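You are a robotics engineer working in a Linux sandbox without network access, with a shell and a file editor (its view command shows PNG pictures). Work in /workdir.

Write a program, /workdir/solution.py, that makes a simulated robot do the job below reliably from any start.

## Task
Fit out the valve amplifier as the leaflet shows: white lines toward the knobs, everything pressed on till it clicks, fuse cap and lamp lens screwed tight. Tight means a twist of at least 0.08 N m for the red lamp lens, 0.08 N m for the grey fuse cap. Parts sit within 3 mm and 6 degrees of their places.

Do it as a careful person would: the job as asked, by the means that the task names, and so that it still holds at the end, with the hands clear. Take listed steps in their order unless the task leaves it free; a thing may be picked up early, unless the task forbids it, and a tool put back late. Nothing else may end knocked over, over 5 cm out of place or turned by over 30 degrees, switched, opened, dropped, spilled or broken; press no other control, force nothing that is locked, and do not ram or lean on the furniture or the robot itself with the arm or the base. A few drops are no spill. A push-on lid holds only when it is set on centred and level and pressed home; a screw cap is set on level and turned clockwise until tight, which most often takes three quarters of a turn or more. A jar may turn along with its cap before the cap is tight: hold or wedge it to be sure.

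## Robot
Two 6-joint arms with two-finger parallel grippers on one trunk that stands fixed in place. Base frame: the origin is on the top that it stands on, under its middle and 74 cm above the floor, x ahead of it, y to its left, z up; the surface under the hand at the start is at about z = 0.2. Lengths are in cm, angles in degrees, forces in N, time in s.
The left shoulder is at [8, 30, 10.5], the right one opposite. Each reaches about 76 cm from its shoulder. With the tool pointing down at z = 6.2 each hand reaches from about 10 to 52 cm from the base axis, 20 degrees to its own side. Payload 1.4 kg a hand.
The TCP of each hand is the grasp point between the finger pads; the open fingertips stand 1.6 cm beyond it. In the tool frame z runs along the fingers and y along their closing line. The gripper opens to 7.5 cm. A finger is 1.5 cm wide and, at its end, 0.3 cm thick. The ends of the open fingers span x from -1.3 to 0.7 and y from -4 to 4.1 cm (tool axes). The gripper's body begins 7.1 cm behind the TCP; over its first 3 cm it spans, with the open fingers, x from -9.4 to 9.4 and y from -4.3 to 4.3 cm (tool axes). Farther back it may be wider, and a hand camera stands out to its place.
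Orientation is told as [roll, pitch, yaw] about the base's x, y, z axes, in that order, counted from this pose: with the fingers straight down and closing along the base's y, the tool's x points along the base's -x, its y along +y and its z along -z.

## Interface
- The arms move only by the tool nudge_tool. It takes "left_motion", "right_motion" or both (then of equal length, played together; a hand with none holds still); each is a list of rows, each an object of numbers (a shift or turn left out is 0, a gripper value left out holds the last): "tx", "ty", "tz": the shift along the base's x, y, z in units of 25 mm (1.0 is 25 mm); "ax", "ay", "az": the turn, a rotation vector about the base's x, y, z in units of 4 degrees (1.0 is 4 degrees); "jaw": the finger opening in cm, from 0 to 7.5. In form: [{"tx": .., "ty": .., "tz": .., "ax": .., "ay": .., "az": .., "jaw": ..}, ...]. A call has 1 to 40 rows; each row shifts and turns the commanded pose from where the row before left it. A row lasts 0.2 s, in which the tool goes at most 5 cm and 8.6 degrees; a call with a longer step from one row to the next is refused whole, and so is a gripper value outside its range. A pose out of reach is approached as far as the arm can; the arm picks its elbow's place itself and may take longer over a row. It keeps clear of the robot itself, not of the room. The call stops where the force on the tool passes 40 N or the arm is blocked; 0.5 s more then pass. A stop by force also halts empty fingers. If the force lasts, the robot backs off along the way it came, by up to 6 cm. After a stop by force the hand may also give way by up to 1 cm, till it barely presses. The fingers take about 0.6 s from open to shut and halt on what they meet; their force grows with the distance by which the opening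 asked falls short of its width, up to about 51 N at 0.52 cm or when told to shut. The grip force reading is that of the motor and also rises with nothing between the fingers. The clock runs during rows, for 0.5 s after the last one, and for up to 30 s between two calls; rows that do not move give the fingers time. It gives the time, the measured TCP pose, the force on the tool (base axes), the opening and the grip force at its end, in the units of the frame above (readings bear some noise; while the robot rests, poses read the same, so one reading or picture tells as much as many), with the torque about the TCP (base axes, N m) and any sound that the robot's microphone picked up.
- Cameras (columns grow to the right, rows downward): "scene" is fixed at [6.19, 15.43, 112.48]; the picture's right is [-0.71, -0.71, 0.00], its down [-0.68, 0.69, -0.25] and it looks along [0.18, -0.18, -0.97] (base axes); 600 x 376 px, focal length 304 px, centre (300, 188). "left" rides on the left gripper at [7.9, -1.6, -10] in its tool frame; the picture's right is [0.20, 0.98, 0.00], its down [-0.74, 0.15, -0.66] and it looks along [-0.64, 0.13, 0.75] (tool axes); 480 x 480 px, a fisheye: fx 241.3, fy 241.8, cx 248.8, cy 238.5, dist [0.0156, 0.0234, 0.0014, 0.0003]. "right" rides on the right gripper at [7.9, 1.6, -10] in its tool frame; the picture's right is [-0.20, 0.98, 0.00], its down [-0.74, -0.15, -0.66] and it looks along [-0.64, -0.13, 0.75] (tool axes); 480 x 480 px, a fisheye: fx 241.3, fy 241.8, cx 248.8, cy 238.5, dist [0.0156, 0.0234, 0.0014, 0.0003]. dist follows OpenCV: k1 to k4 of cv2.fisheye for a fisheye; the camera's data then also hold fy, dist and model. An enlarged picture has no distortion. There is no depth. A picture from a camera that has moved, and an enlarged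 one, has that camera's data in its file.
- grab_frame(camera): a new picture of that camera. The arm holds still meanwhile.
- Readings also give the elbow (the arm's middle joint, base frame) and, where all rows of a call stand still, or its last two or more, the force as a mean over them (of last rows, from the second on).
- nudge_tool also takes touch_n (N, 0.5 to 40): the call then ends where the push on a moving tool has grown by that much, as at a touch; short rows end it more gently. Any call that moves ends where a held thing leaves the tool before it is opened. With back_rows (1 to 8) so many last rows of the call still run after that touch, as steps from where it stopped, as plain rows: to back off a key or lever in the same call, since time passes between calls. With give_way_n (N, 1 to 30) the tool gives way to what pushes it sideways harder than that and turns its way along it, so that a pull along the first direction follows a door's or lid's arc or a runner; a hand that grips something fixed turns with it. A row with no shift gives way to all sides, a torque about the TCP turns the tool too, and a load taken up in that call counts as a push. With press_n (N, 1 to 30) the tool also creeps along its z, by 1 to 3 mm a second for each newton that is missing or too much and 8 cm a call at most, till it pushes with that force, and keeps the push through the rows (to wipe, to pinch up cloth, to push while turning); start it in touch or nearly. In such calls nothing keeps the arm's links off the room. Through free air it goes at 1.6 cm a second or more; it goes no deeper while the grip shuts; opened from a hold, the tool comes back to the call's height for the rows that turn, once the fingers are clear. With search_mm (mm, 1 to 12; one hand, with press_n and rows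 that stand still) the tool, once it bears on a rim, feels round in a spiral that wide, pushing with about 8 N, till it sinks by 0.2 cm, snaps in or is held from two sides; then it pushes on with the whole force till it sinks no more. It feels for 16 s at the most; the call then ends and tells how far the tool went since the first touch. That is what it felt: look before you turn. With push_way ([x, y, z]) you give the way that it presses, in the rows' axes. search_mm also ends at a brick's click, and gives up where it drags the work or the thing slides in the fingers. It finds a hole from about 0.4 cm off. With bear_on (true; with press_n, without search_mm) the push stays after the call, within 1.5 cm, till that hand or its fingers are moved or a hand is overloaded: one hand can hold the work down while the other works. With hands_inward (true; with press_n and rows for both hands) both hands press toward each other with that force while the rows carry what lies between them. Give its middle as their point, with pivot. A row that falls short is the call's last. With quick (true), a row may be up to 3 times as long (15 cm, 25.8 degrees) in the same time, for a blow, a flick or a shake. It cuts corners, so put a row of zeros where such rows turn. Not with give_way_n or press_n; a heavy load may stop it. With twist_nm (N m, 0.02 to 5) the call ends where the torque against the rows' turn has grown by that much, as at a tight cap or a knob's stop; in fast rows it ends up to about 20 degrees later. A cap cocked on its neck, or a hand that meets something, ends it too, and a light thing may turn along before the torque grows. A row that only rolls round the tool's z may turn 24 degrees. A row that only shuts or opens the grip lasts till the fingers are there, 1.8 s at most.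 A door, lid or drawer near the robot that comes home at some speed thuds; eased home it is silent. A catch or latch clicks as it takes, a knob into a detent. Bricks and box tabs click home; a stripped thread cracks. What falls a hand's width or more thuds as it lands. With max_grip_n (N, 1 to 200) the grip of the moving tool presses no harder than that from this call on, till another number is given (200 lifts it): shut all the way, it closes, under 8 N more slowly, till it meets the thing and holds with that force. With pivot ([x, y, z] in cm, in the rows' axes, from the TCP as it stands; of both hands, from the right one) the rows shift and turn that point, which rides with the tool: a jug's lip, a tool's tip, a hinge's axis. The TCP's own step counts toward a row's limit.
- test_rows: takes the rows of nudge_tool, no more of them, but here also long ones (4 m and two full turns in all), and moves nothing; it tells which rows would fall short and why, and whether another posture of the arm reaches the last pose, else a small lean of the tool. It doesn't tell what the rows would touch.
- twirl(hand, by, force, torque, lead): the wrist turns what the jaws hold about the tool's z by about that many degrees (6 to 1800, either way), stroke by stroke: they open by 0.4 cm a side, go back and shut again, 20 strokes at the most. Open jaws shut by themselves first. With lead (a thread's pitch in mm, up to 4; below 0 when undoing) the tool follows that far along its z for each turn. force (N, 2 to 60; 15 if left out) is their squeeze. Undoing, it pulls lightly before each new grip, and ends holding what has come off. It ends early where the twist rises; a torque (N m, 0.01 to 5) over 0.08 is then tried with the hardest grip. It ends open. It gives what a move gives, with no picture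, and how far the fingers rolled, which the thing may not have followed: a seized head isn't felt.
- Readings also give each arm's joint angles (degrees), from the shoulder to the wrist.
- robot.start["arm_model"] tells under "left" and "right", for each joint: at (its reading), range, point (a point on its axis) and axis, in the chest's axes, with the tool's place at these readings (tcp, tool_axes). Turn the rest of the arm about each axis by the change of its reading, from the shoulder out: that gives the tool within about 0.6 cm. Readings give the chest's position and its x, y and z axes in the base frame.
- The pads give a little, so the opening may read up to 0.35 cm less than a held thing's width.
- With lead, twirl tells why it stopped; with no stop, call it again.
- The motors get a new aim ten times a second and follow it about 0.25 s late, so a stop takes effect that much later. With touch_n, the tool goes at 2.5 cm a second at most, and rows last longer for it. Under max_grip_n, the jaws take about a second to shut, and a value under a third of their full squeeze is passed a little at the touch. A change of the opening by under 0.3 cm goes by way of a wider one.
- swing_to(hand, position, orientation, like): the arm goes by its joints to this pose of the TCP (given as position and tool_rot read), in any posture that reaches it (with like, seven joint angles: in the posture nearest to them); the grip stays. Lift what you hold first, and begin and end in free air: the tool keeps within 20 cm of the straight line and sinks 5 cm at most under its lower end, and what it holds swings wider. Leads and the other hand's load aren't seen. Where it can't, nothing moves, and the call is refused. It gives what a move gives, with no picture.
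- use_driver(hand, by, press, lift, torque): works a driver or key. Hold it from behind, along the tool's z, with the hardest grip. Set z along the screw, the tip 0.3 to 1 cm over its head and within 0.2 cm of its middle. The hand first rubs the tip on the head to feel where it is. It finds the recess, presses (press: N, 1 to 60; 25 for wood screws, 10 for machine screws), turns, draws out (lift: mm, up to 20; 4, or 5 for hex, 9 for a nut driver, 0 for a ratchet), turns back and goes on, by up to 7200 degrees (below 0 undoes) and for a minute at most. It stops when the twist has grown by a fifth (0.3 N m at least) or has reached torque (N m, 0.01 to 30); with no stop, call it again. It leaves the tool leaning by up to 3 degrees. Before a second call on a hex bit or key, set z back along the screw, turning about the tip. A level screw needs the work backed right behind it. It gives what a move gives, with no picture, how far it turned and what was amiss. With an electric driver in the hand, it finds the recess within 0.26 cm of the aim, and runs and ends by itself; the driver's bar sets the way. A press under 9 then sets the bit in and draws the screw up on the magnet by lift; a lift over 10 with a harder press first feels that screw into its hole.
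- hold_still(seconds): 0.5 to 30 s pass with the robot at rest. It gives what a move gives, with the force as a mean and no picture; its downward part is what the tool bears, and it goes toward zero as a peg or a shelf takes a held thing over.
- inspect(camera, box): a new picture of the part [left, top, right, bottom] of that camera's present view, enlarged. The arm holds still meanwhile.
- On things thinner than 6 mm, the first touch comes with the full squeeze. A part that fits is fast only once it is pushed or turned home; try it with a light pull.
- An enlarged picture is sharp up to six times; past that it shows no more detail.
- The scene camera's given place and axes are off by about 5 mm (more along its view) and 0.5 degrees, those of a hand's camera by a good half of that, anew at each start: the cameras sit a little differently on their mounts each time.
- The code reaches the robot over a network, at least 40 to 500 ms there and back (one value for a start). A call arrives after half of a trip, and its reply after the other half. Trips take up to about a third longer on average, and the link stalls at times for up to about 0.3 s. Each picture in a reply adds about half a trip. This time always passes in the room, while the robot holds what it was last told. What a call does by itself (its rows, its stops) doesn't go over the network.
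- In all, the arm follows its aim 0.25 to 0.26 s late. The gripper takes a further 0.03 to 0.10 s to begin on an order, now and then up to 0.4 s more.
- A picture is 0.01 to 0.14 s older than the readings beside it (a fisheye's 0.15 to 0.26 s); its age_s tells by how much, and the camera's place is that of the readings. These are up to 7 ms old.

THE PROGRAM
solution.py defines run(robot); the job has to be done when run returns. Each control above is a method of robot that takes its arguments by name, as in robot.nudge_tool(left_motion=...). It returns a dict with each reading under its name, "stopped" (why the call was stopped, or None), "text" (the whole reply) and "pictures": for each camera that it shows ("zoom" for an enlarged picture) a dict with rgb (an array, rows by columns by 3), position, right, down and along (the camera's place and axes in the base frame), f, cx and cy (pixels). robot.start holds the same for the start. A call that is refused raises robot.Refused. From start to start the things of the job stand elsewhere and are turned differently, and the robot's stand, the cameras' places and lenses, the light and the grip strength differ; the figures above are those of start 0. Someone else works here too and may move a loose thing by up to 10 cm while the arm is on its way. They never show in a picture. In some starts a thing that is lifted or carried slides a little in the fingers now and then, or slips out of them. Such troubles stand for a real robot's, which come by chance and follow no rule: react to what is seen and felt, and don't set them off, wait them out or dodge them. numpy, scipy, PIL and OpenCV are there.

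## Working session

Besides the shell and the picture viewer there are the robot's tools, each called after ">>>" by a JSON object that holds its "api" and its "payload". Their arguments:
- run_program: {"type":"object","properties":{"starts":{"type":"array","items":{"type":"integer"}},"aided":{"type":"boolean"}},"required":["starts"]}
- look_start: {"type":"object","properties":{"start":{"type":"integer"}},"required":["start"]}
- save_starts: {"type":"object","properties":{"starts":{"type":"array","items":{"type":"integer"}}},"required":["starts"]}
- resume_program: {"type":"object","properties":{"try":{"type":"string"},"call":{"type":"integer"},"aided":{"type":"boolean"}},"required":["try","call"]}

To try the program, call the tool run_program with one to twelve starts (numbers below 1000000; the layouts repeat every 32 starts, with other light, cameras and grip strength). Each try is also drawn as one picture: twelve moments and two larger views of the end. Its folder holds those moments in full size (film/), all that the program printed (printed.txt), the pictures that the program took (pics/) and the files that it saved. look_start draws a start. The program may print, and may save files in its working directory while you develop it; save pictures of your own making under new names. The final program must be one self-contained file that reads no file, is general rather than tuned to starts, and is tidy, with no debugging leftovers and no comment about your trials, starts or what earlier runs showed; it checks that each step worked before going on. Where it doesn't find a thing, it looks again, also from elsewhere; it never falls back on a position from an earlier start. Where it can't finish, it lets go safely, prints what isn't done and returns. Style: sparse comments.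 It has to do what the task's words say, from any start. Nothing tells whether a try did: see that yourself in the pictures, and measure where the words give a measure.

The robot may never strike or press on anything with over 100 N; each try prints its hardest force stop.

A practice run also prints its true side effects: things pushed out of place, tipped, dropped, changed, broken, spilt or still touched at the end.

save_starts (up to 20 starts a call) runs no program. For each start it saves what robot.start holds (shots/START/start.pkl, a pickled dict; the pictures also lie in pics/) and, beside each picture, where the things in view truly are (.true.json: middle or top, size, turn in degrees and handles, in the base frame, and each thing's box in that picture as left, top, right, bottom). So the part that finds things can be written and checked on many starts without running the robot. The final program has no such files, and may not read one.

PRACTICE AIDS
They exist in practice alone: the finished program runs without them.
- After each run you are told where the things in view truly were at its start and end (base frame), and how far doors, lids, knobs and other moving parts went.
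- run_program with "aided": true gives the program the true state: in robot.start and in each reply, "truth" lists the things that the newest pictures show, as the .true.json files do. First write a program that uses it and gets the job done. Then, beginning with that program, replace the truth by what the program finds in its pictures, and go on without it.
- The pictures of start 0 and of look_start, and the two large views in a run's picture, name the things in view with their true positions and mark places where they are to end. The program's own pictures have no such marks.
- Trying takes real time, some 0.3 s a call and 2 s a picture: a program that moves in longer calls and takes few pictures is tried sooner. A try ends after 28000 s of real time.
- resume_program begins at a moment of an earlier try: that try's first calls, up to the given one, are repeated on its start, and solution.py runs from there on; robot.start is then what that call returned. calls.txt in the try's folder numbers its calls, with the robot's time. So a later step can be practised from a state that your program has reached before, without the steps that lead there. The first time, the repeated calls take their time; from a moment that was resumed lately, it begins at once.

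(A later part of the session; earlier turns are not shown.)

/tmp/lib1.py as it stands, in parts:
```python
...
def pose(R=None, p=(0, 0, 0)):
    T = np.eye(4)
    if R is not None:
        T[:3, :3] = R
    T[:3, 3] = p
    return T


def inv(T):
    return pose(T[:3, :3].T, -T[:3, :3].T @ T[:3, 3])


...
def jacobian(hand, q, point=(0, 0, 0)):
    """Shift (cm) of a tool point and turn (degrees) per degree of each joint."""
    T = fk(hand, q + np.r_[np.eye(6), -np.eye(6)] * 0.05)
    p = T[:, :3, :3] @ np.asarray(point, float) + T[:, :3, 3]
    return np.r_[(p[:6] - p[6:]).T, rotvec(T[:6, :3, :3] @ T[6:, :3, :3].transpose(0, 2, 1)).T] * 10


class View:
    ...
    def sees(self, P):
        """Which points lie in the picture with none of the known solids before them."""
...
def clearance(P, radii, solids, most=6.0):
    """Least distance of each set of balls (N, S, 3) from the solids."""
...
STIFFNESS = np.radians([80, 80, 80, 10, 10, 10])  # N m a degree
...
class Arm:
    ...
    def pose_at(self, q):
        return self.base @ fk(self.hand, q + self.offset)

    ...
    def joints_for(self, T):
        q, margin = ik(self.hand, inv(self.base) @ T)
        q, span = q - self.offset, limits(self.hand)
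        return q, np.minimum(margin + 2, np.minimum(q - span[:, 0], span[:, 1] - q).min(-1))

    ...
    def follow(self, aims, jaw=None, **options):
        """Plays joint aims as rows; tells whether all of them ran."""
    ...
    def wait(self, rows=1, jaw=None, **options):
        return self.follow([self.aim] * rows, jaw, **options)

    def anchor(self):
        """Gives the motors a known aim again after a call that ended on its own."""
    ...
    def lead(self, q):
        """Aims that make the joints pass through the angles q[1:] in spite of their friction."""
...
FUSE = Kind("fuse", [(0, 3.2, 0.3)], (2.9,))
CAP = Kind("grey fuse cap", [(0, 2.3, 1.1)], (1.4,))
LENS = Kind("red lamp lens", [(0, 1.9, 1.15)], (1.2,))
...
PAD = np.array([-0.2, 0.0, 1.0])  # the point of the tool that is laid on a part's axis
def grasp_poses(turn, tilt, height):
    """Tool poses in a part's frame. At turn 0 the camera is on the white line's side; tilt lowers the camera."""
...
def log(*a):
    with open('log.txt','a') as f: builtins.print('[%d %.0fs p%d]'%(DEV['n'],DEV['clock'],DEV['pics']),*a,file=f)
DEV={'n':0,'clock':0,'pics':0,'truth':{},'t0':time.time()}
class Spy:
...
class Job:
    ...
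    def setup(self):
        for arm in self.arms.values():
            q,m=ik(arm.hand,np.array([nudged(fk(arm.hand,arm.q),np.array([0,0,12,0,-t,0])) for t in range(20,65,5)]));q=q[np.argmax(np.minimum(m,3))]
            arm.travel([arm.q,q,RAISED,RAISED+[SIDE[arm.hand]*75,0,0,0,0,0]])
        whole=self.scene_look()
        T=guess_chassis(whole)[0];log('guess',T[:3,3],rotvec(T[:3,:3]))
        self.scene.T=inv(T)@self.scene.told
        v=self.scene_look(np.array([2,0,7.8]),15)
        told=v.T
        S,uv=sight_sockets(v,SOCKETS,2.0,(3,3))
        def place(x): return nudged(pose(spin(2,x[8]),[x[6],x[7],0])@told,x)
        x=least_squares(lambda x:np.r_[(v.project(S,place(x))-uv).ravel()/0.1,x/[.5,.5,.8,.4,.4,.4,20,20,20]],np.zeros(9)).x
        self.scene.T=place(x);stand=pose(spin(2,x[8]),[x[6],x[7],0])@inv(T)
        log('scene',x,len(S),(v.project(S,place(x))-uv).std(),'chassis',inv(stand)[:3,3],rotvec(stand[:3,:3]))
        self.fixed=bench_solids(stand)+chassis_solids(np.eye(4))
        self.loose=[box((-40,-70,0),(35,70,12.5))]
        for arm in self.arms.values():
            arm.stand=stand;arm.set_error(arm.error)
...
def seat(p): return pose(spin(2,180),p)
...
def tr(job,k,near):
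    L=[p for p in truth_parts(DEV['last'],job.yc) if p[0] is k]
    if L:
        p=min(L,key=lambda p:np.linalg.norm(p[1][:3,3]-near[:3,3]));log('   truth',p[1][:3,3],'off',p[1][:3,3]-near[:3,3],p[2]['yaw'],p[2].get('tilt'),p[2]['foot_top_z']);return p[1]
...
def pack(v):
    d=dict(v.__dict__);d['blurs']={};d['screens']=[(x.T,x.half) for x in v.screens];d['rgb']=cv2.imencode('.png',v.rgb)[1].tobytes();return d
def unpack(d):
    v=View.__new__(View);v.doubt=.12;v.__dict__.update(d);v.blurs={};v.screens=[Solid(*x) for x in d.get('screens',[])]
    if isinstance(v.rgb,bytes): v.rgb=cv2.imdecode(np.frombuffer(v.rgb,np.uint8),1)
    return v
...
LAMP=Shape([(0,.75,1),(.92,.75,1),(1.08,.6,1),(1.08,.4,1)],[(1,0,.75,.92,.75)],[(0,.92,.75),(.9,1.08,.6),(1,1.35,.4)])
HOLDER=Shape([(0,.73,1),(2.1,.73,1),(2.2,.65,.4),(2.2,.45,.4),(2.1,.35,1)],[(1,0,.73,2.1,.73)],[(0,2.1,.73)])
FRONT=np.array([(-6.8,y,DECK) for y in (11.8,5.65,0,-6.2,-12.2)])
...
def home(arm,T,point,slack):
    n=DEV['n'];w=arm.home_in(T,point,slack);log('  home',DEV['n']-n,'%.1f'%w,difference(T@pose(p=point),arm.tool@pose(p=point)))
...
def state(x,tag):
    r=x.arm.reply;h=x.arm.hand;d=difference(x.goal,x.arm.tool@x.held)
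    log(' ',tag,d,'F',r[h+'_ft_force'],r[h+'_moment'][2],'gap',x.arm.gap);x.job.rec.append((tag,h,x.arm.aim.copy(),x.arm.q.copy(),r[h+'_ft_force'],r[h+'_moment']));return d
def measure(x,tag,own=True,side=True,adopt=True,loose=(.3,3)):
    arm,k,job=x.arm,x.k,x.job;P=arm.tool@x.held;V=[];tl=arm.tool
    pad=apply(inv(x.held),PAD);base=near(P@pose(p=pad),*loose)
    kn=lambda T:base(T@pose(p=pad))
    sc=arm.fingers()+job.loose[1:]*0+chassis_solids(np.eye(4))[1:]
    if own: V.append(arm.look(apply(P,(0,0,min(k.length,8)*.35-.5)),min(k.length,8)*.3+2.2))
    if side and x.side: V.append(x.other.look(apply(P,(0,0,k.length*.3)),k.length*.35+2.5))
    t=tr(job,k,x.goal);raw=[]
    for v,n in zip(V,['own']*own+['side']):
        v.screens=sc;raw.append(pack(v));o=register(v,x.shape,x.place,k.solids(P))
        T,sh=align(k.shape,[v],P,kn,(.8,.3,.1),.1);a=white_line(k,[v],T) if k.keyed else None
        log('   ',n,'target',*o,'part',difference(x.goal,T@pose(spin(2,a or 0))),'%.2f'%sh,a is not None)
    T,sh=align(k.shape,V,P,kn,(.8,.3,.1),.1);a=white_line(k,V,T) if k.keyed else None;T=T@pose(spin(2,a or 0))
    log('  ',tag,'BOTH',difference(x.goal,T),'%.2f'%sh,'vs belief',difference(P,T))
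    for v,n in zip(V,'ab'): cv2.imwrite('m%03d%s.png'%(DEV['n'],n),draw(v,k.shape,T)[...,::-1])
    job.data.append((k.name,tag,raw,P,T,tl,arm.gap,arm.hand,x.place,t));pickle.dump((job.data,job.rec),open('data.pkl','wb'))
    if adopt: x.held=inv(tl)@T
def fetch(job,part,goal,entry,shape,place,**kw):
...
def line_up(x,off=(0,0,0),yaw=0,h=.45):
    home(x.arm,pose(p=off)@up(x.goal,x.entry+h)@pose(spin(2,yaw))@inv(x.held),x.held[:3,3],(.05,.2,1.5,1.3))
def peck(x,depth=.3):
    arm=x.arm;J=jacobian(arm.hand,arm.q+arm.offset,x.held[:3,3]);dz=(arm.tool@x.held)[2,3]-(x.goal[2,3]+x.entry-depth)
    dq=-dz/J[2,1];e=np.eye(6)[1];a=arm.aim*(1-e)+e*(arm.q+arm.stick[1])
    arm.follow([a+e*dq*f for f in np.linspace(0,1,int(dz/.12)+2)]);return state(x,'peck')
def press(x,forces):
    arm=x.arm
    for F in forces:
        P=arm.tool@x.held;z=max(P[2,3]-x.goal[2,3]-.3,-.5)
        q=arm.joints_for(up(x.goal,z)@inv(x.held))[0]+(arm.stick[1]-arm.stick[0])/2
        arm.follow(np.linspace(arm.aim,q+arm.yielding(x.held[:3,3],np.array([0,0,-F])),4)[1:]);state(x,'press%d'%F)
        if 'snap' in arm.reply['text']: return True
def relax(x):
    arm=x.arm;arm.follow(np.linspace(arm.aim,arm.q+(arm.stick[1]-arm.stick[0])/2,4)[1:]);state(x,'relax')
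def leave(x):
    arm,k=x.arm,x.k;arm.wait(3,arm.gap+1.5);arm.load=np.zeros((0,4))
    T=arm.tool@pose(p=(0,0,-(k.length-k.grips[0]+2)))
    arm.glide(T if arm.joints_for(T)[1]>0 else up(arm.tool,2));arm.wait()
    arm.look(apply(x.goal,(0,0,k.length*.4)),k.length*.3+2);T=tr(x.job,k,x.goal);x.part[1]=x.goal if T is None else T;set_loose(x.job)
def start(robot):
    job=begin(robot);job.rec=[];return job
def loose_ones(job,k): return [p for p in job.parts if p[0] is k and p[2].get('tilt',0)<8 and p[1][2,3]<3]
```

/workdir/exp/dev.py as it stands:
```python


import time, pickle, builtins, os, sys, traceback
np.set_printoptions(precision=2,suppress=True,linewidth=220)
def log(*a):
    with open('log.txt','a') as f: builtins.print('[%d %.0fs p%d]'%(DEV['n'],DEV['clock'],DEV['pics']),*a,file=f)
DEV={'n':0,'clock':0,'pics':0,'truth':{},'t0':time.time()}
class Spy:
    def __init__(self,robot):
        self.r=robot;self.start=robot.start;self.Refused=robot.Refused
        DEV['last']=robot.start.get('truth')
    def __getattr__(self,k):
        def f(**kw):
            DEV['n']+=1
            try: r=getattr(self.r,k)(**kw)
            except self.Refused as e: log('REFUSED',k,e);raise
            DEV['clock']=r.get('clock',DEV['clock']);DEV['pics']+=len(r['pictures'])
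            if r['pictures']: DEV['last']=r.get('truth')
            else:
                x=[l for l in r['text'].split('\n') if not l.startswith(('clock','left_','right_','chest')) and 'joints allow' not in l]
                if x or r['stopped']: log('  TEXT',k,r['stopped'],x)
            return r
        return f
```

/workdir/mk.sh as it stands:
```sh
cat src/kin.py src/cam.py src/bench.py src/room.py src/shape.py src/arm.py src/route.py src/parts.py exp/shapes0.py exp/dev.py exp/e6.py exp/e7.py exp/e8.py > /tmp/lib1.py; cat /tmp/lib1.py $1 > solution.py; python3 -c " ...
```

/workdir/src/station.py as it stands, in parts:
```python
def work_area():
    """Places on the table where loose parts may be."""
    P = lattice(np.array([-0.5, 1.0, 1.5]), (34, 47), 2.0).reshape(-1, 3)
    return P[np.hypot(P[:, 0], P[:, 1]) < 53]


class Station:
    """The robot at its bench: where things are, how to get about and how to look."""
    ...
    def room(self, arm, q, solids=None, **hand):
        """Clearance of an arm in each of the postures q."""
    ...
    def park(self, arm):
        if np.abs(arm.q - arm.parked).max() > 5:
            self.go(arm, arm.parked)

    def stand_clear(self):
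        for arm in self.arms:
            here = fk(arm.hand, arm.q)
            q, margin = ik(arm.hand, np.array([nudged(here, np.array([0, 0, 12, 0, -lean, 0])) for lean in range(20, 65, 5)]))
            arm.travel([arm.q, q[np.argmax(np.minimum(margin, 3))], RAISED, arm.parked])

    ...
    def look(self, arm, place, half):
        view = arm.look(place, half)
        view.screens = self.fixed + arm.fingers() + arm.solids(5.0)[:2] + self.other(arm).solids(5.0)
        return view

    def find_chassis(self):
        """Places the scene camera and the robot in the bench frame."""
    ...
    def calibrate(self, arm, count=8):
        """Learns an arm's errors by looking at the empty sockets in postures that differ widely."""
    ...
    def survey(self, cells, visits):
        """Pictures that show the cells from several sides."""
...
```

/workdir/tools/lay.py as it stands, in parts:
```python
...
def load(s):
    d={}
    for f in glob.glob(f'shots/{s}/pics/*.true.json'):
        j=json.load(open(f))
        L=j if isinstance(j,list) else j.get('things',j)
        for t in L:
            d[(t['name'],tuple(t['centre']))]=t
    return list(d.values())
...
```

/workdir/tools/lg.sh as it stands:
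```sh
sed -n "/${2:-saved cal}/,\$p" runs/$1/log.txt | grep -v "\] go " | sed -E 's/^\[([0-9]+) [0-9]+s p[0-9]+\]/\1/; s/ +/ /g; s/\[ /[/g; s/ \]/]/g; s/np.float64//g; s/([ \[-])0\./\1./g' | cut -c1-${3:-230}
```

```bash
cd /workdir && sed -i 's/chassis_solids(np.eye(4))\[1:\]/chassis_solids()[2:]/; s/chassis_solids(np.eye(4))/chassis_solids()/' exp/e6.py exp/e8.py && sed -i "s/d\['blurs'\]={};//; s/v.blurs={};//" exp/e7.py && sed -i 's#src/parts.py#src/parts.py src/station.py#' mk.sh && cat > exp/r12.py <<'E'

def get(job,k,*a,**kw):
    for part in loose_ones(job,k):
        try: x=fetch(job,part,*a,**kw);measure(x,'hover');return x
        except KeyError: pass
def sweep(arm,q,F=0,**kw):
    return arm.follow([t+np.degrees(jacobian(arm.hand,u,PAD)[2]*-F/100)/STIFFNESS for t,u in zip(arm.lead(q),q[1:])],**kw)
def screw(x):
    arm,job,k=x.arm,x.job,x.k;T0=arm.tool;G=inv(x.held);tilt=math.degrees(math.acos(-T0[2,2]))
    a0=math.degrees(math.atan2(-T0[1,0],-T0[0,0]))-180
    A=a0+np.arange(-90,91,5.)
    def way(z): return arm.joints_for(pose(p=x.goal[:3,3]+[0,0,z])@grasp_poses(A,tilt,k.grips[0]+0*A))
    q,m=way(0);arm.load=np.zeros((0,4));job.park(x.other);ok=(m>6)&(job.room(arm,q,jaw=4)>.1);lo=hi=18
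    while lo>0 and ok[lo-1]: lo-=1
    while hi<36 and ok[hi+1]: hi+=1
    log('range',tilt,A[lo]-a0,A[hi]-a0);at=18;stops=0;z=0
    for n in range(16):
        q,m=way(z);lim={'twist_nm':.12} if stops<4 else {}
        ok=sweep(arm,q[lo:at+1][::-1],2,**lim);state(x,'turned %s'%lim);log('  lag',arm.aim-arm.q,arm.reply[arm.hand+'_moment'],arm.reply[arm.hand+'_grip_force'])
        now=np.abs(q-arm.q).sum(1).argmin();log('  went',(at-now)*5);stops+=(not ok) or stops>=4
        arm.wait(2,arm.gap+1.6)
        if arm.adrift: arm.anchor()
        if now<hi: sweep(arm,q[now:hi+1])
        at=hi;home(arm,arm.pose_at(q[hi]),PAD,(.12,.15,2,2))
        v=arm.look(x.goal[:3,3]+[0,0,1],2);t=tr(job,k,x.goal);job.data.append((k.name,'stroke',pack(v),t,arm.tool,arm.gap))
        if stops>=6: break
        if t is not None: z=t[2,3]-x.goal[2,3]
        if n<15: arm.wait(4,0,max_grip_n=200)
    pickle.dump((job.data,job.rec),open('data.pkl','wb'));leave(x)
def run(robot):
    n=int(os.getcwd().split('start')[-1])
    if n<32:
        job=start(robot)
        if n==17:
            x=get(job,FUSE,seat(FRONT[4]+[0,0,.05]),2.15,HOLDER,FRONT[4]);line_up(x);peck(x);press(x,(2,3,4,4));relax(x);leave(x)
        k,si,z,e,sh=(CAP,4,1.5,1.75,HOLDER) if n==17 else (LENS,3,.35,1.1,LAMP)
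        x=get(job,k,seat(FRONT[si]+[0,0,z]),e,sh,FRONT[si],tilts=np.arange(10,41,5),like=25)
        line_up(x);measure(x,'lined',loose=(.15,1));line_up(x);peck(x,.5);press(x,(2,3,4,4,4,3));relax(x);measure(x,'on',adopt=False);screw(x)
        return
    truth={}
    class S2(Spy):
        def __getattr__(self,k):
            f=Spy.__getattr__(self,k)
            def g(**kw):
                r=f(**kw)
                for t in (r.get('truth') or []) if r['pictures'] else []: truth[(t['name'],)+tuple(np.round(np.array(t['centre'])*2))]=dict(t,n=DEV['n'])
                return r
            return g
    st=Station(S2(robot));cpu=time.process_time
    st.stand_clear();st.find_chassis();log('chassis',inv(st.arms[0].stand)[:3,3],cpu())
    for arm in st.arms[::-1]:
        st.calibrate(arm);log('cal',len(arm.sights),arm.error,cpu());st.park(arm)
    V=st.survey(work_area(),9);log('survey',len(V),cpu())
    C=work_area();C=C[clearance(C[:,None],np.array([.4]),st.fixed)>0];log('cover',np.bincount(sum(v.sees(C)*1 for v in V)))
    for a in st.arms: a.robot=a.reply=None
    pickle.dump(dict(views=[pack(v) for v in V],truth=list(truth.values()),stand=st.arms[0].stand,errors=[a.error for a in st.arms],scene=pack(st.scene)),open('data.pkl','wb'))
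E
sh mk.sh exp/r12.py; cat > /tmp/a.py <<'E'
import sys;sys.path[:0]=['/tmp','tools']
from lib1 import *
from lay import load
for s in (12,17,8): print(s,[(t['name'],t['centre']) for t in load(s) if 'cap' in t['name'][-4:] or 'lens' in t['name']])
E
python3 /tmp/a.py
```

```text
12 [('grey fuse cap', [40.0, -22.8, 1.3]), ('red lamp lens', [11.7, 0.1, 1.0])]
17 [('grey fuse cap', [49.6, -41.7, 1.3]), ('red lamp lens', [19.2, -34.7, 1.0])]
8 [('grey fuse cap', [18.5, -10.5, 1.2]), ('red lamp lens', [18.8, -20.9, 1.0])]
```

>>> {"api": "run_program", "payload": {"starts": [12,17,32,33,34,35], "aided": true}}

```text
start 12: the program crashed; ended at 393 s after 203 calls; force stops 1, the hardest at 40 N; side effects: amp lens is still touched; picture: runs/019_start12/film.png
truly, at the start (base frame, cm): white cartridge fuse middle [25.4, 20.5, 1.8], turned 90.0 degrees; blue can capacitor middle [18.2, 10.6, 4.5], turned -76.0 degrees; blue can capacitor middle [25.3, 31.8, 4.6], turned -135.0 degrees; small red valve middle [42.3, 35.1, 1.6], turned -179.0 degrees; small red valve middle [31.7, 36.1, 4.1], turned -167.0 degrees; screening can middle [41.3, -45.3, 4.3], turned -162.0 degrees; screening can middle [27.3, -26.3, 4.4], turned 73.0 degrees; big brown valve middle [8.9, 13.9, 2.0], turned -127.0 degrees; big brown valve middle [38.2, 20.5, 6.4], turned -99.0 degrees; tall black valve middle [54.2, 25.9, 1.6], turned 77.0 degrees; grey fuse cap middle [40.0, -22.8, 1.3], turned -146.0 degrees; red lamp lens middle [11.7, 0.1, 1.0], turned 148.0 degrees; big cream knob middle [40.1, -31.5, 1.2], turned -179.0 degrees; small black knob middle [20.2, -24.8, 1.2], turned -178.0 degrees; small black knob middle [35.0, -25.6, 1.2], turned -47.0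 degrees; white disc clamp middle [32.0, 42.0, 1.0], turned 90.0 degrees
truly, at the end (base frame, cm): blue can capacitor middle [18.2, 10.6, 4.5], turned -76.0 degrees; blue can capacitor middle [25.3, 31.8, 4.6], turned -135.0 degrees; small red valve middle [42.3, 35.1, 1.6], turned -179.0 degrees; small red valve middle [31.7, 36.1, 4.1], turned -167.0 degrees; screening can middle [41.3, -45.3, 4.3], turned -162.0 degrees; screening can middle [27.3, -26.3, 4.4], turned 73.0 degrees; big brown valve middle [8.9, 13.9, 2.0], turned -127.0 degrees; big brown valve middle [38.2, 20.5, 6.4], turned -99.0 degrees; tall black valve middle [54.2, 25.9, 1.6], turned 77.0 degrees; grey fuse cap middle [40.0, -22.8, 1.3], turned -146.0 degrees; red lamp lens middle [28.2, -8.7, 7.3], turned -2.0 degrees; big cream knob middle [40.1, -31.5, 1.2], turned -179.0 degrees; small black knob middle [20.2, -24.8, 1.2], turned -178.0 degrees; small black knob middle [35.0, -25.6, 1.2], turned -47.0 degrees; amplifier chassis middle [35.0, -2.5, 6.6], turned -90.0 degrees; green plug middle [10.7, -60.3, 0.8], turned 90.0 degrees
Traceback (most recent call last):
  File "solution.py", line 1442, in run
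    line_up(x);measure(x,'lined',loose=(.15,1));line_up(x);peck(x,.5);press(x,(2,3,4,4,4,3));relax(x);measure(x,'on',adopt=False);screw(x)
                                                                                                                                  ~~~~~^^^
  File "solution.py", line 1428, in screw
    at=hi;home(arm,arm.pose_at(q[hi]),PAD,(.12,.15,2,2))
          ~~~~^^^^^^^^^^^^^^^^^^^^^^^^^^^^^^^^^^^^^^^^^^
  File "solution.py", line 1338, in home
    n=DEV['n'];w=arm.home_in(T,point,slack);log('  home',DEV['n']-n,'%.1f'%w,difference(T@pose(p=point),arm.tool@pose(p=point)))
                 ~~~~~~~~~~~^^^^^^^^^^^^^^^
  File "solution.py", line 773, in home_in
    self.pulse(np.where(want == 0, 0, want + self.links + np.sign(want) * PLAY - self.q))
    ~~~~~~~~~~^^^^^^^^^^^^^^^^^^^^^^^^^^^^^^^^^^^^^^^^^^^^^^^^^^^^^^^^^^^^^^^^^^^^^^^^^^^
  File "solution.py", line 755, in pulse
    raise Snag("the %s arm was stopped" % self.hand)
<run_path>.Snag: the left arm was stopped

start 17: the program ran to its end; ended at 329 s after 180 calls; force stops 0; side effects: none; picture: runs/019_start17/film.png
truly, at the start (base frame, cm): white cartridge fuse middle [25.4, 15.5, 1.8], turned 90.0 degrees; blue can capacitor middle [46.6, 30.6, 1.9], turned 35.0 degrees; blue can capacitor middle [16.6, 20.5, 4.5], turned 63.0 degrees; small red valve middle [31.8, 30.5, 4.1], turned 120.0 degrees; small red valve middle [14.2, -5.4, 3.9], turned -78.0 degrees; screening can middle [22.4, -43.3, 4.4], turned 85.0 degrees; screening can middle [51.4, -34.5, 4.4], turned 91.0 degrees; big brown valve middle [44.7, 22.0, 6.4], turned -80.0 degrees; big brown valve middle [12.9, 9.3, 2.0], turned 48.0 degrees; tall black valve middle [44.6, 15.5,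 5.6], turned -106.0 degrees; grey fuse cap middle [49.6, -41.7, 1.3], turned 110.0 degrees; red lamp lens middle [19.2, -34.7, 1.0], turned -36.0 degrees; big cream knob middle [30.0, -36.6, 1.2], turned -109.0 degrees; small black knob middle [32.3, -29.0, 1.2], turned -71.0 degrees; small black knob middle [15.4, -13.2, 1.0], turned 122.0 degrees; clamp bridge middle [38.9, 38.3, 0.6], turned -99.0 degrees
truly, at the end (base frame, cm): blue can capacitor middle [46.6, 30.6, 1.9], turned 35.0 degrees; blue can capacitor middle [16.6, 20.5, 4.5], turned 63.0 degrees; small red valve middle [31.8, 30.5, 4.1], turned 120.0 degrees; small red valve middle [14.2, -5.4, 3.9], turned -78.0 degrees; screening can middle [22.4, -43.3, 4.4], turned 85.0 degrees; screening can middle [51.4, -34.5, 4.4], turned 91.0 degrees; big brown valve middle [44.7, 22.0, 6.4], turned -80.0 degrees; big brown valve middle [12.9, 9.3, 2.0], turned 48.0 degrees; tall black valve middle [44.6, 15.5, 5.6], turned -106.0 degrees; grey fuse cap middle [28.2, -19.7, 8.8], turned 150.0 degrees; red lamp lens middle [19.2, -34.7, 1.0], turned -36.0 degrees; big cream knob middle [30.0, -36.6, 1.2], turned -109.0 degrees; small black knob middle [32.3, -29.0, 1.2], turned -71.0 degrees; small black knob middle [15.4, -13.2, 1.0], turned 122.0 degrees; amplifier chassis middle [35.0, -7.5, 6.6], turned -90.0 degrees; black test lead middle [20.1, -49.5, 0.4]

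start 32: the program ran to its end; ended at 159 s after 90 calls; force stops 0; side effects: none; picture: runs/019_start32/film.png
truly, at the start (base frame, cm): blue can capacitor middle [38.2, 21.9, 5.0], turned -84.0 degrees; blue can capacitor middle [51.7, 32.7, 4.5], turned 86.0 degrees; small red valve middle [6.1, 15.2, 3.9], turned -58.0 degrees; small red valve middle [51.8, 17.1, 3.9], turned 12.0 degrees; screening can middle [30.7, -36.5, 4.4], turned -101.0 degrees; screening can middle [33.2, -43.3, 4.4], turned 143.0 degrees; big brown valve middle [39.1, 29.9, 2.1], turned 94.0 degrees; big brown valve middle [55.9, 23.9, 2.0], turned 92.0 degrees; tall black valve middle [44.6, 15.5, 5.6], turned -106.0 degrees; grey fuse cap middle [47.2, -32.2, 1.3], turned -137.0 degrees; red lamp lens middle [19.3, -16.1, 1.0], turned -24.0 degrees; big cream knob middle [40.5, -40.6, 1.2], turned 43.0 degrees; small black knob middle [23.6, -28.0, 1.2], turned -17.0 degrees; small black knob middle [41.6, -31.0, 1.2], turned 4.0 degrees; clamp bridge middle [39.0, 39.5, 0.6], turned -93.0 degrees; white disc clamp middle [32.0, 37.0, 1.0], turned 90.0 degrees
truly, at the end (base frame, cm): white cartridge fuse middle [25.4, 15.5, 1.8], turned 90.0 degrees; blue can capacitor middle [38.2, 21.9, 5.0], turned -84.0 degrees; blue can capacitor middle [51.7, 32.7, 4.5], turned 86.0 degrees; small red valve middle [6.1, 15.2, 3.9], turned -58.0 degrees; small red valve middle [51.8, 17.1, 3.9], turned 12.0 degrees; screening can middle [30.7, -36.5, 4.4], turned -101.0 degrees; screening can middle [33.2, -43.3, 4.4], turned 143.0 degrees; big brown valve middle [39.1, 29.9, 2.1], turned 94.0 degrees; big brown valve middle [55.9, 23.9, 2.0], turned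 92.0 degrees; tall black valve middle [44.6, 15.5, 5.6], turned -106.0 degrees; red lamp lens middle [19.3, -16.1, 1.0], turned -24.0 degrees; big cream knob middle [40.5, -40.6, 1.2], turned 43.0 degrees; small black knob middle [23.6, -28.0, 1.2], turned -17.0 degrees; small black knob middle [41.6, -31.0, 1.2], turned 4.0 degrees; leaflet middle [61.6, -7.5, 20.4], turned -90.0 degrees; amplifier chassis middle [35.0, -7.5, 6.6], turned -90.0 degrees

start 33: the program ran to its end; ended at 133 s after 102 calls; force stops 0; side effects: none; picture: runs/019_start33/film.png
truly, at the start (base frame, cm): blue can capacitor middle [45.7, 22.5, 2.7], turned -3.0 degrees; blue can capacitor middle [58.0, 14.1, 1.7], turned 126.0 degrees; small red valve middle [37.9, 21.7, 2.6], turned 15.0 degrees; small red valve middle [16.4, -8.3, 3.9], turned 59.0 degrees; screening can middle [33.6, -34.2, 4.4], turned -171.0 degrees; screening can middle [52.8, -51.7, 4.3], turned 138.0 degrees; big brown valve middle [51.9, 18.9, 2.0], turned -179.0 degrees; big brown valve middle [38.2, 10.5, 6.4], turned -99.0 degrees; tall black valve middle [23.5, 24.8, 1.8], turned 82.0 degrees; grey fuse cap middle [49.9, -41.1, 1.3], turned -60.0 degrees; red lamp lens middle [24.0, -43.5, 1.1], turned 118.0 degrees; big cream knob middle [34.8, -51.8, 1.2], turned 27.0 degrees; small black knob middle [28.0, -37.8, 1.2], turned -15.0 degrees; small black knob middle [44.6, -41.2, 1.2], turned 111.0 degrees; black test lead middle [20.1, -54.5, 0.4]; clamp bridge middle [39.0, 34.5, 0.6], turned -93.0 degrees
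truly, at the end (base frame, cm): white cartridge fuse middle [25.4, 10.5, 1.8], turned 90.0 degrees; blue can capacitor middle [45.7, 22.5, 2.7], turned -3.0 degrees; blue can capacitor middle [58.0, 14.1, 1.7], turned 126.0 degrees; small red valve middle [37.9, 21.7, 2.6], turned 15.0 degrees; small red valve middle [16.4, -8.3, 3.9], turned 59.0 degrees; screening can middle [33.6, -34.2, 4.4], turned -171.0 degrees; screening can middle [52.8, -51.7, 4.3], turned 138.0 degrees; big brown valve middle [51.9, 18.9, 2.0], turned -179.0 degrees; big brown valve middle [38.2, 10.5, 6.4], turned -99.0 degrees; tall black valve middle [23.5, 24.8, 1.8], turned 82.0 degrees; grey fuse cap middle [49.9, -41.1, 1.3], turned -60.0 degrees; red lamp lens middle [24.0, -43.5, 1.1], turned 118.0 degrees; big cream knob middle [34.8, -51.8, 1.2], turned 27.0 degrees; small black knob middle [28.0, -37.8, 1.2], turned -15.0 degrees; small black knob middle [44.6, -41.2, 1.2], turned 111.0 degrees; front bezel middle [46.0, 34.5, 1.6], turned -88.0 degrees

start 34: the program ran to its end; ended at 147 s after 91 calls; force stops 0; side effects: none; picture: runs/019_start34/film.png
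truly, at the start (base frame, cm): white cartridge fuse middle [25.4, 20.5, 1.8], turned 90.0 degrees; blue can capacitor middle [21.6, 37.4, 1.9], turned -2.0 degrees; blue can capacitor middle [4.5, 16.5, 4.5], turned -34.0 degrees; small red valve middle [60.5, 27.0, 3.9], turned 157.0 degrees; small red valve middle [10.9, -4.4, 3.9], turned 120.0 degrees; screening can middle [13.2, -17.8, 4.3], turned 21.0 degrees; screening can middle [40.0, -23.4, 4.4], turned 80.0 degrees; big brown valve middle [34.4, 33.1, 2.0], turned 87.0 degrees; big brown valve middle [49.7, 32.6, 2.0], turned -73.0 degrees; tall black valve middle [44.6, 20.5, 5.6], turned -106.0 degrees; grey fuse cap middle [19.3, -11.5, 1.2], turned -54.0 degrees; red lamp lens middle [34.1, -22.6, 1.1], turned -179.0 degrees; big cream knob middle [41.9, -35.1, 1.2], turned -172.0 degrees; small black knob middle [51.3, -35.0, 1.1], turned -7.0 degrees; small black knob middle [49.3, -14.9, 1.2], turned 3.0 degrees; white disc clamp middle [32.0, 42.0, 1.0], turned 90.0 degrees
truly, at the end (base frame, cm): white cartridge fuse middle [25.4, 20.5, 1.8], turned 90.0 degrees; blue can capacitor middle [21.6, 37.4, 1.9], turned -2.0 degrees; blue can capacitor middle [4.5, 16.5, 4.5], turned -34.0 degrees; small red valve middle [60.5, 27.0, 3.9], turned 157.0 degrees; small red valve middle [10.9, -4.4, 3.9], turned 120.0 degrees; screening can middle [13.2, -17.8, 4.3], turned 21.0 degrees; screening can middle [40.0, -23.4, 4.4], turned 80.0 degrees; big brown valve middle [34.4, 33.1, 2.0], turned 87.0 degrees; big brown valve middle [49.7, 32.6, 2.0], turned -73.0 degrees; tall black valve middle [44.6, 20.5, 5.6], turned -106.0 degrees; grey fuse cap middle [19.3, -11.5, 1.2], turned -54.0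 degrees; red lamp lens middle [34.1, -22.6, 1.1], turned -179.0 degrees; big cream knob middle [41.9, -35.1, 1.2], turned -172.0 degrees; small black knob middle [51.3, -35.0, 1.1], turned -7.0 degrees; green plug middle [10.7, -60.3, 0.8], turned 90.0 degrees; green plug middle [10.7, -56.7, 0.8], turned 90.0 degrees

start 35: the program ran to its end; ended at 134 s after 94 calls; force stops 0; side effects: none; picture: runs/019_start35/film.png
truly, at the start (base frame, cm): blue can capacitor middle [38.2, 16.9, 5.0], turned -84.0 degrees; blue can capacitor middle [39.3, 24.6, 4.6], turned 31.0 degrees; small red valve middle [33.0, 24.9, 4.1], turned 31.0 degrees; small red valve middle [15.0, 15.5, 3.9], turned -95.0 degrees; screening can middle [13.1, -38.0, 4.3], turned -66.0 degrees; screening can middle [49.8, -40.5, 4.4], turned 7.0 degrees; big brown valve middle [58.9, 20.8, 2.0], turned 83.0 degrees; big brown valve middle [13.0, 6.6, 2.0], turned -4.0 degrees; tall black valve middle [53.3, 12.3, 1.7], turned 97.0 degrees; grey fuse cap middle [43.9, -39.4, 1.3], turned 149.0 degrees; red lamp lens middle [14.8, -27.9, 1.0], turned 11.0 degrees; big cream knob middle [44.3, -56.0, 1.0], turned -157.0 degrees; small black knob middle [35.0, -41.2, 1.2], turned 84.0 degrees; black test lead middle [20.1, -54.5, 0.4]; clamp bridge middle [39.0, 34.5, 0.6], turned -93.0 degrees; front bezel middle [46.0, 34.5, 1.6], turned -88.0 degrees
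truly, at the end (base frame, cm): white cartridge fuse middle [25.4, 10.5, 1.8], turned 90.0 degrees; blue can capacitor middle [38.2, 16.9, 5.0], turned -84.0 degrees; blue can capacitor middle [39.3, 24.6, 4.6], turned 31.0 degrees; small red valve middle [33.0, 24.9, 4.1], turned 31.0 degrees; small red valve middle [15.0, 15.5, 3.9], turned -95.0 degrees; screening can middle [13.1, -38.0, 4.3], turned -66.0 degrees; screening can middle [49.8, -40.5, 4.4], turned 7.0 degrees; big brown valve middle [58.9, 20.8, 2.0], turned 83.0 degrees; big brown valve middle [13.0, 6.6, 2.0], turned -4.0 degrees; tall black valve middle [53.3, 12.3, 1.7], turned 97.0 degrees; grey fuse cap middle [43.9, -39.4, 1.3], turned 149.0 degrees; red lamp lens middle [14.8, -27.9, 1.0], turned 11.0 degrees; big cream knob middle [44.3, -56.0, 1.0], turned -157.0 degrees; small black knob middle [10.5, -12.6, 1.0], turned 26.0 degrees; small black knob middle [35.0, -41.2, 1.2], turned 84.0 degrees; black spindle hub middle [26.5, 66.5, 0.8], turned 90.0 degrees
```

```bash
cd /workdir && sh tools/lg.sh 019_start12 "peck" 200 | grep -v "own \|side \|home" | tail -45; echo; sh tools/lg.sh 019_start17 "plan grey" 200 | grep -v "own \|side \|home"; for s in 32 33 34 35; do grep -v "\] go " runs/019_start$s/log.txt | cut -c1-200; done
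```

```text
165 TEXT nudge_tool None ['stops so far: 1, the hardest at 40 N']
166 TEXT nudge_tool None ['stops so far: 1, the hardest at 40 N']
167 TEXT nudge_tool None ['stops so far: 1, the hardest at 40 N']
168 truth [-6.8 -6.2 6.35] off [-. . -.25] -19.0 0 [6.4, 8.3]
169 TEXT nudge_tool None ['stops so far: 1, the hardest at 40 N']
170 TEXT nudge_tool None ['stops so far: 1, the hardest at 40 N']
170 turned {'twist_nm': .12} [-.85 -.52 1.27 -.87 -.1 -85.14] F [-6.4, 4.3, 3.4] .06 gap .0
170 lag [.81 3.31 -.56 .94 .52 -1.68] [.02, -.06, .06] 39.3
170 went 170
171 TEXT nudge_tool None ['stops so far: 1, the hardest at 40 N']
172 TEXT nudge_tool None ['stops so far: 1, the hardest at 40 N']
173 TEXT nudge_tool None ['stops so far: 1, the hardest at 40 N']
174 TEXT nudge_tool None ['stops so far: 1, the hardest at 40 N']
175 TEXT nudge_tool None ['stops so far: 1, the hardest at 40 N']
176 TEXT nudge_tool None ['stops so far: 1, the hardest at 40 N']
177 TEXT nudge_tool None ['stops so far: 1, the hardest at 40 N']
178 TEXT nudge_tool None ['stops so far: 1, the hardest at 40 N']
179 TEXT nudge_tool None ['stops so far: 1, the hardest at 40 N']
180 TEXT nudge_tool None ['stops so far: 1, the hardest at 40 N']
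181 TEXT nudge_tool None ['stops so far: 1, the hardest at 40 N']
182 TEXT nudge_tool None ['stops so far: 1, the hardest at 40 N']
183 TEXT nudge_tool None ['stops so far: 1, the hardest at 40 N']
184 TEXT nudge_tool None ['stops so far: 1, the hardest at 40 N']
185 TEXT nudge_tool None ['stops so far: 1, the hardest at 40 N']
186 TEXT nudge_tool None ['stops so far: 1, the hardest at 40 N']
187 truth [-6.8 -6.2 6.35] off [-. . -.25] -12.0 0 [6.4, 8.3]
188 TEXT nudge_tool None ['stops so far: 1, the hardest at 40 N']
189 TEXT nudge_tool None ['stops so far: 1, the hardest at 40 N']
189 turned {'twist_nm': .12} [-.84 -.84 1.28 -.96 -.42 -85.] F [-5.9, 4.1, 2.8] .03 gap .02
189 lag [1.02 2.97 -. 1.17 .51 -2.07] [.02, -.01, .03] 34.2
189 went 170
190 TEXT nudge_tool None ['stops so far: 1, the hardest at 40 N']
191 TEXT nudge_tool None ['stops so far: 1, the hardest at 40 N']
192 TEXT nudge_tool None ['stops so far: 1, the hardest at 40 N']
193 TEXT nudge_tool None ['stops so far: 1, the hardest at 40 N']
194 TEXT nudge_tool None ['stops so far: 1, the hardest at 40 N']
195 TEXT nudge_tool None ['stops so far: 1, the hardest at 40 N']
196 TEXT nudge_tool None ['stops so far: 1, the hardest at 40 N']
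197 TEXT nudge_tool None ['stops so far: 1, the hardest at 40 N']
198 TEXT nudge_tool None ['stops so far: 1, the hardest at 40 N']
199 TEXT nudge_tool None ['stops so far: 1, the hardest at 40 N']
200 TEXT nudge_tool None ['stops so far: 1, the hardest at 40 N']
201 TEXT nudge_tool None ['stops so far: 1, the hardest at 40 N']
202 TEXT nudge_tool None ['stops so far: 1, the hardest at 40 N']
203 TEXT nudge_tool None ['left hand out of reach, approached as far as the arm can: row 2 (row 2: joint 4 at its end (1 is at the shoulder); short by 3.3 cm and 5.0 degrees)', 'stops so far: 1, the h

89 plan grey fuse cap .7462745798700944 right ((140.0), np.int64(25))
104 truth [-6.6 -12.1 10.55] off [.2 .1 2.8] 150.0 1 [10.5, 12.9]
104 hover BOTH [.19 .15 2.81 .27 .26 -.] .64 vs belief [.17 .11 .13 .58 -.64 -.01]
108 truth [-6.8 -12.2 10.05] off [-. . 2.3] 150.0 1 [10.0, 12.4]
108 lined BOTH [-.01 -.05 2.29 -.51 .91 .21] .69 vs belief [.04 -.03 .05 -.18 -.16 -.]
109 peck [-.04 -.08 .98 -1.99 3.86 .22] F [-.9, -1.2, -.3] .0 gap 2.12
110 press2 [-.16 -.14 .71 -.74 1.17 .23] F [2.4, .6, 3.6] .01 gap 2.12
111 press3 [-.14 -.13 .68 -.56 .79 .24] F [1.7, .6, 6.9] -.01 gap 2.12
112 press4 [-.05 -.09 .21 -.44 .52 .24] F [2.7, 2.1, 2.8] .02 gap 2.12
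113 press4 [-.03 -.06 .12 -.4 .46 .27] F [1.2, 1.2, 6.1] .02 gap 2.12
114 press4 [-.03 -.06 .12 -.4 .46 .27] F [1.3, .3, 6.1] .03 gap 2.12
115 press3 [-.03 -.06 .12 -.4 .45 .27] F [-1.0, 1.5, 6.2] .03 gap 2.12
116 relax [.01 -.03 .13 -.34 .38 .28] F [.5, .7, .4] -.02 gap 2.12
118 truth [-6.8 -12.2 7.95] off [-. . .2] 149.0 0 [7.9, 10.2]
118 on BOTH [.01 -.01 .16 -.4 -.29 .29] .72 vs belief [. .02 .03 -.06 -.67 .01]
119 range 23.75067504699642 -90.0 90.0
120 TEXT nudge_tool stopped in row 17 (right hand): the torque grew by the amount asked; the commanded pose is now the measured one ['stopped in row 17 (right hand): the torque grew by the amount aske
120 turned {'twist_nm': .12} [-.04 .09 .1 .39 .84 -81.67] F [.0, .1, 2.2] -.04 gap 2.12
120 lag [. . . . . .] [.05, -.27, -.04] 53.9
120 went 85
124 truth [-6.8 -12.2 7.85] off [-. . .1] 65.0 0 [7.9, 10.2]
126 turned {'twist_nm': .12} [-.07 -.18 -.12 -.18 .44 -88.43] F [-1.7, -1.1, .0] .06 gap 2.11
126 lag [-.49 1.37 -1.46 1.49 1.37 -1.87] [-.15, .2, .06] 53.8
126 went 180
131 truth [-6.8 -12.2 7.75] off [-. . .] -114.0 0 [7.8, 10.1]
133 turned {'twist_nm': .12} [.01 -.15 .2 -.06 .54 -87.99] F [-3.5, -.7, 4.0] .04 gap 2.11
133 lag [-.38 1.47 -.59 .84 1.3 -2.47] [-.15, -.05, .04] 54.2
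133 went 180
139 truth [-6.8 -12.2 7.75] off [-. . .] 67.0 0 [7.7, 10.0]
141 turned {'twist_nm': .12} [-.1 -.1 -.12 -.05 .86 -88.16] F [-2.1, -.9, 1.8] .09 gap 2.1
141 lag [-.38 1.47 -1.27 1.39 1. -2.3] [-.16, .3, .09] 53.7
141 went 180
145 truth [-6.8 -12.2 7.65] off [-. . -.1] -112.0 0 [7.6, 9.9]
147 TEXT nudge_tool stopped in row 19 (right hand): the torque grew by the amount asked; the commanded pose is now the measured one ['stopped in row 19 (right hand): the torque grew by the amount aske
147 turned {'twist_nm': .12} [.26 .04 -.14 .02 -.22 .53] F [-1.0, .9, 1.3] -.14 gap 2.09
147 lag [. . . . . .] [-.23, -.16, -.14] 53.9
147 went 90
151 truth [-6.8 -12.2 7.65] off [-. . -.1] 158.0 0 [7.6, 9.9]
153 TEXT nudge_tool stopped in row 3 (right hand): the torque grew by the amount asked; the commanded pose is now the measured one ['stopped in row 3 (right hand): the torque grew by the amount asked;
153 turned {'twist_nm': .12} [-.01 .05 -.16 -.46 -.25 83.99] F [-1.5, .7, -.5] -.16 gap 2.09
153 lag [. . . . . .] [-.15, .33, -.16] 53.8
153 went 5
158 truth [-6.8 -12.2 7.65] off [-. . -.1] 152.0 0 [7.6, 9.9]
160 TEXT nudge_tool stopped in row 3 (right hand): the torque grew by the amount asked; the commanded pose is now the measured one ['stopped in row 3 (right hand): the torque grew by the amount asked;
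160 turned {'twist_nm': .12} [-.01 .16 .07 -.94 -1.16 87.43] F [-3.4, .4, -.2] -.19 gap 2.1
160 lag [. . . . . .] [-.06, .12, -.19] 54.0
160 went 5
164 truth [-6.8 -12.2 7.65] off [-. . -.1] 151.0 0 [7.6, 9.9]
166 turned {} [-.06 -.22 -.21 -.9 .44 -86.77] F [-3.0, -1.6, -.1] .39 gap 2.1
166 lag [-.57 1.18 -1.06 1.33 1.66 -3.57] [-.04, -.07, .39] 54.0
166 went 180
170 truth [-6.8 -12.2 7.65] off [-. . -.1] 150.0 0 [7.6, 9.9]
172 turned {} [.09 -.5 -.09 -1.12 -.29 -86.45] F [-2.8, -2.5, .1] .52 gap 2.09
172 lag [-.38 1.32 -1.03 1.34 2.38 -4.06] [-.06, -.17, .52] 54.2
172 went 180
176 truth [-6.8 -12.2 7.65] off [-. . -.1] 150.0 0 [7.6, 9.9]
180 truth [-6.8 -12.2 7.65] off [-. . -.1] 150.0 0 [7.6, 9.9]
[6 11s p2] chassis [34.32 -7.18  0.  ] 0.579624459
[30 48s p10] cal 8 [-0.92  0.66 -1.17 -1.66  1.61 -0.1  -0.54 -0.19 -0.18  0.04 -0.    0.01 -2.01  0.28 -0.28 -0.16 -0.39 -0.  ] 1.388953088
[55 90s p18] cal 8 [-0.13  0.07 -0.24 -0.75 -0.5   0.22  0.11 -0.04 -0.38 -0.06 -0.03  0.   -0.99  0.54 -0.25  0.32 -0.26 -0.  ] 2.223855329
[90 158s p34] survey 16 3.372155879
[90 158s p34] cover [ 14  70 129 228 287 185  77   6   6]
[6 11s p2] chassis [ 35.26 -12.87   0.  ] 0.525952079
[30 36s p10] cal 8 [ 0.74  0.86 -1.06  1.27 -2.39  1.91  0.4   0.23 -0.35  0.19  0.37 -0.02  0.3  -0.07 -0.64 -0.04 -0.97  0.  ] 1.229282994
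[67 87s p22] cal 8 [ 0.6   0.13 -1.05 -3.64 -3.01  1.54  0.38  0.02 -0.6   0.2  -0.15 -0.01 -1.62  0.26 -0.24  0.72 -0.1   0.  ] 2.369910047
[102 132s p40] survey 18 3.536232311
[102 132s p40] cover [  7  26 108 279 352 171  64   7]
[6 10s p2] chassis [34.88 -1.94  0.  ] 0.564680161
[30 42s p10] cal 8 [ 0.24  0.36 -0.64  3.09 -0.56 -0.89 -0.58  0.09 -0.06  0.1  -0.49 -0.01  0.93  0.47 -0.68 -0.37 -0.59  0.  ] 1.324168426
[55 75s p18] cal 8 [ 0.42  0.77 -0.3   0.36 -0.29  0.91 -0.47  0.01  0.56  0.11  0.07 -0.   -0.35  0.58 -0.27  0.08 -0.74  0.  ] 2.186371183
[91 147s p35] survey 17 3.445259182
[91 147s p35] cover [ 15  43 205 246 232 224  36   4]
[6 11s p2] chassis [ 35.45 -12.71   0.  ] 0.485709672
[30 40s p10] cal 8 [ 0.03  0.06 -1.58 -5.27  0.32  2.97  0.05  0.2  -0.14  0.22 -0.23 -0.03 -2.24 -0.2  -0.6   0.05  0.13  0.  ] 1.239894445
[55 76s p18] cal 8 [ 0.42  0.52 -0.45 -0.05 -2.01  5.98 -0.04 -0.18  0.44  0.29 -0.17 -0.    0.22  0.58 -0.09  0.18  0.01  0.  ] 2.101834399
[94 134s p37] survey 19 3.281724853
[94 134s p37] cover [  7  54 171 230 125 205 171  47   5]
```

```bash
cd /workdir && sed -i "s/ and 'joints allow' not in l\]/ and 'joints allow' not in l and 'stops so far' not in l]/" exp/dev.py; sh tools/lg.sh 019_start12 "peck" 330 | grep -v "own \|side \|None \['stops so" | head -42
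```

```text
82 peck [-.01 .05 .22 -.02 1.08 -.2] F [-3.0, 3.2, -.4] -.01 gap 2.18
83 press2 [-.05 .01 .21 -.02 .98 -.27] F [1.3, -1.8, 2.1] -.03 gap 2.18
84 press3 [-.06 .01 .02 -.02 .98 -.28] F [-.3, .0, 5.9] -.03 gap 2.18
85 press4 [-.05 .02 .01 .09 .82 -.28] F [1.3, -2.0, 7.2] -.03 gap 2.18
86 press4 [-.04 .03 -. .15 .76 -.26] F [.0, -1.3, 6.4] .0 gap 2.16
87 press4 [-.04 .03 -. .15 .76 -.26] F [-.6, .0, 5.4] -.03 gap 2.16
88 press3 [-.04 .04 -.01 .2 .68 -.26] F [.9, .1, 4.2] -.02 gap 2.17
89 relax [-.04 .04 -.01 .2 .68 -.26] F [-2.3, 2.7, -.9] .04 gap 2.17
91 truth [-6.8 -6.2 6.65] off [-. . .05] 158.0 0 [6.6, 8.5]
91 on BOTH [.16 -.12 -.03 -1.49 -.5 -.24] .56 vs belief [.2 -.15 -.02 -1.69 -1.18 .02]
92 range 22.37014180100008 -85.0 85.0
93 TEXT nudge_tool stopped in row 12 (left hand): the torque grew by the amount asked; the commanded pose is now the measured one ['stopped in row 12 (left hand): the torque grew by the amount asked; the commanded pose is now the measured one']
93 turned {'twist_nm': .12} [.02 .07 .03 1.9 1.27 -50.07] F [1.8, -3.6, 4.9] -.08 gap 2.17
93 lag [. . . . . .] [-.2, -.33, -.08] 51.4
93 went 50
97 home 1 .5 [.05 .02 -.02 -.08 .18 .36]
98 truth [-6.8 -6.2 6.55] off [-. . -.05] 109.0 0 [6.6, 8.5]
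100 turned {'twist_nm': .12} [-.32 -.08 -.1 .99 1.2 -84.62] F [-4.9, 5.6, -.4] .08 gap 2.16
100 lag [.53 1.95 -1.68 1.94 -.65 -1.88] [-.12, -.03, .08] 51.5
100 went 170
103 home 1 .9 [.03 .11 .12 .32 .05 .05]
104 truth [-6.8 -6.2 6.55] off [-. . -.05] -63.0 0 [6.5, 8.4]
106 turned {'twist_nm': .12} [-.34 -.13 .01 1.11 1.42 -84.51] F [-4.7, 4.8, .1] .05 gap 2.17
106 lag [.6 1.56 -.77 1.27 -.7 -2.07] [-.07, -.07, .05] 50.9
106 went 170
109 home 1 .4 [-.04 .02 .05 .33 .29 .12]
110 truth [-6.8 -6.2 6.45] off [-. . -.15] 127.0 0 [6.4, 8.3]
112 turned {'twist_nm': .12} [-.25 -.07 -.03 1.18 1.06 -84.17] F [-3.8, 5.5, -.1] .06 gap 2.15
112 lag [.53 2.09 -1.51 1.89 -.86 -2.36] [.16, .14, .06] 51.2
112 went 170
114 TEXT nudge_tool stopped in row 3 (left hand): the force on the tool passed its limit at 40 N (the readings are from after the stop); the commanded pose is now the measured one ['stops so far: 1, the hardest at 40 N', 'stopped in row 3 (left hand): the force on the tool passed its limit at 40 N (the readings are from after th
128 home 14 9.7 [-.52 1.05 1.07 -8.2 16.94 -1.06]
129 truth [-6.8 -6.2 6.35] off [-. . -.25] -43.0 0 [6.4, 8.3]
131 turned {'twist_nm': .12} [-1.36 -.29 1.28 -1.07 1.76 -85.31] F [-6.2, 5.2, 2.8] .04 gap .0
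131 lag [.94 2.42 .85 -1.17 1.12 -1.61] [.0, -.04, .04] 36.5
131 went 170
148 home 14 10.4 [.98 -.78 1.44 -2.94 -3.13 .13]
149 truth [-6.8 -6.2 6.35] off [-. . -.25] -17.0 0 [6.4, 8.3]
151 turned {'twist_nm': .12} [-.42 -.92 1.24 -1.17 -1.36 -85.36] F [-4.7, 4.5, 3.6] .08 gap .0
151 lag [.63 3.12 -.35 1.93 .51 -1.26] [.02, -.14, .08] 39.5
151 went 170
167 home 14 9.1 [. .53 1.37 .88 -.1 .35]
```

```bash
cd /workdir && sed -n '110,118p' runs/019_start12/calls.txt | cut -c1-420; grep "^\[114 " runs/019_start12/log.txt | cut -c300-900; cat > /tmp/a.py <<'E'
import sys;sys.path[:0]=['/tmp','tools']
from lib1 import *
import os
print(os.listdir('runs/019_start12/film'))
E
python3 /tmp/a.py; grep "\] go \|error" runs/019_start12/log.txt | tail -7
```

```text
110 200.9 s inspect
111 202.8 s nudge_tool
112 215.2 s nudge_tool
113 216.7 s nudge_tool
114 218.0 s nudge_tool
115 223.1 s nudge_tool
116 225.2 s nudge_tool
117 226.6 s nudge_tool
118 227.8 s nudge_tool
imit at 40 N (the readings are from after the stop); the commanded pose is now the measured one']
['11_393s.png', '03_59s.png', '05_104s.png', '00_0s.png', '09_267s.png', '08_215s.png', '06_131s.png', '10_320s.png', '02_34s.png', '01_11s.png', '04_85s.png', '07_169s.png']
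[50 78s p17] go left [-69.67 -11.18  95.07  77.56  12.99 -76.91] 2 cpu 0.00
[53 86s p18] go left [-73.26  -6.82 110.03  35.08  27.91 -81.79] 2 cpu 0.00
[56 89s p19] error [-0.63  0.42 -0.26  0.69  1.64 -1.18  0.19 -0.11 -0.41  0.19  0.02  0.01  0.67  0.51 -0.34  0.14 -0.61 -0.  ]
[56 89s p19] go left [-80.14  -8.84 130.08  33.13   1.42   9.25] 2 cpu 0.01
[62 100s p19] go left [-59.58  22.61  80.67  50.9   -2.     1.45] 3 cpu 0.04
[66 107s p19] go right [-10.12  14.97 108.36  70.23  64.14  11.24] 2 cpu 0.01
[91 137s p25] go right [-75. -15.  80.  65.   0.   0.] 2 cpu 0.01
```

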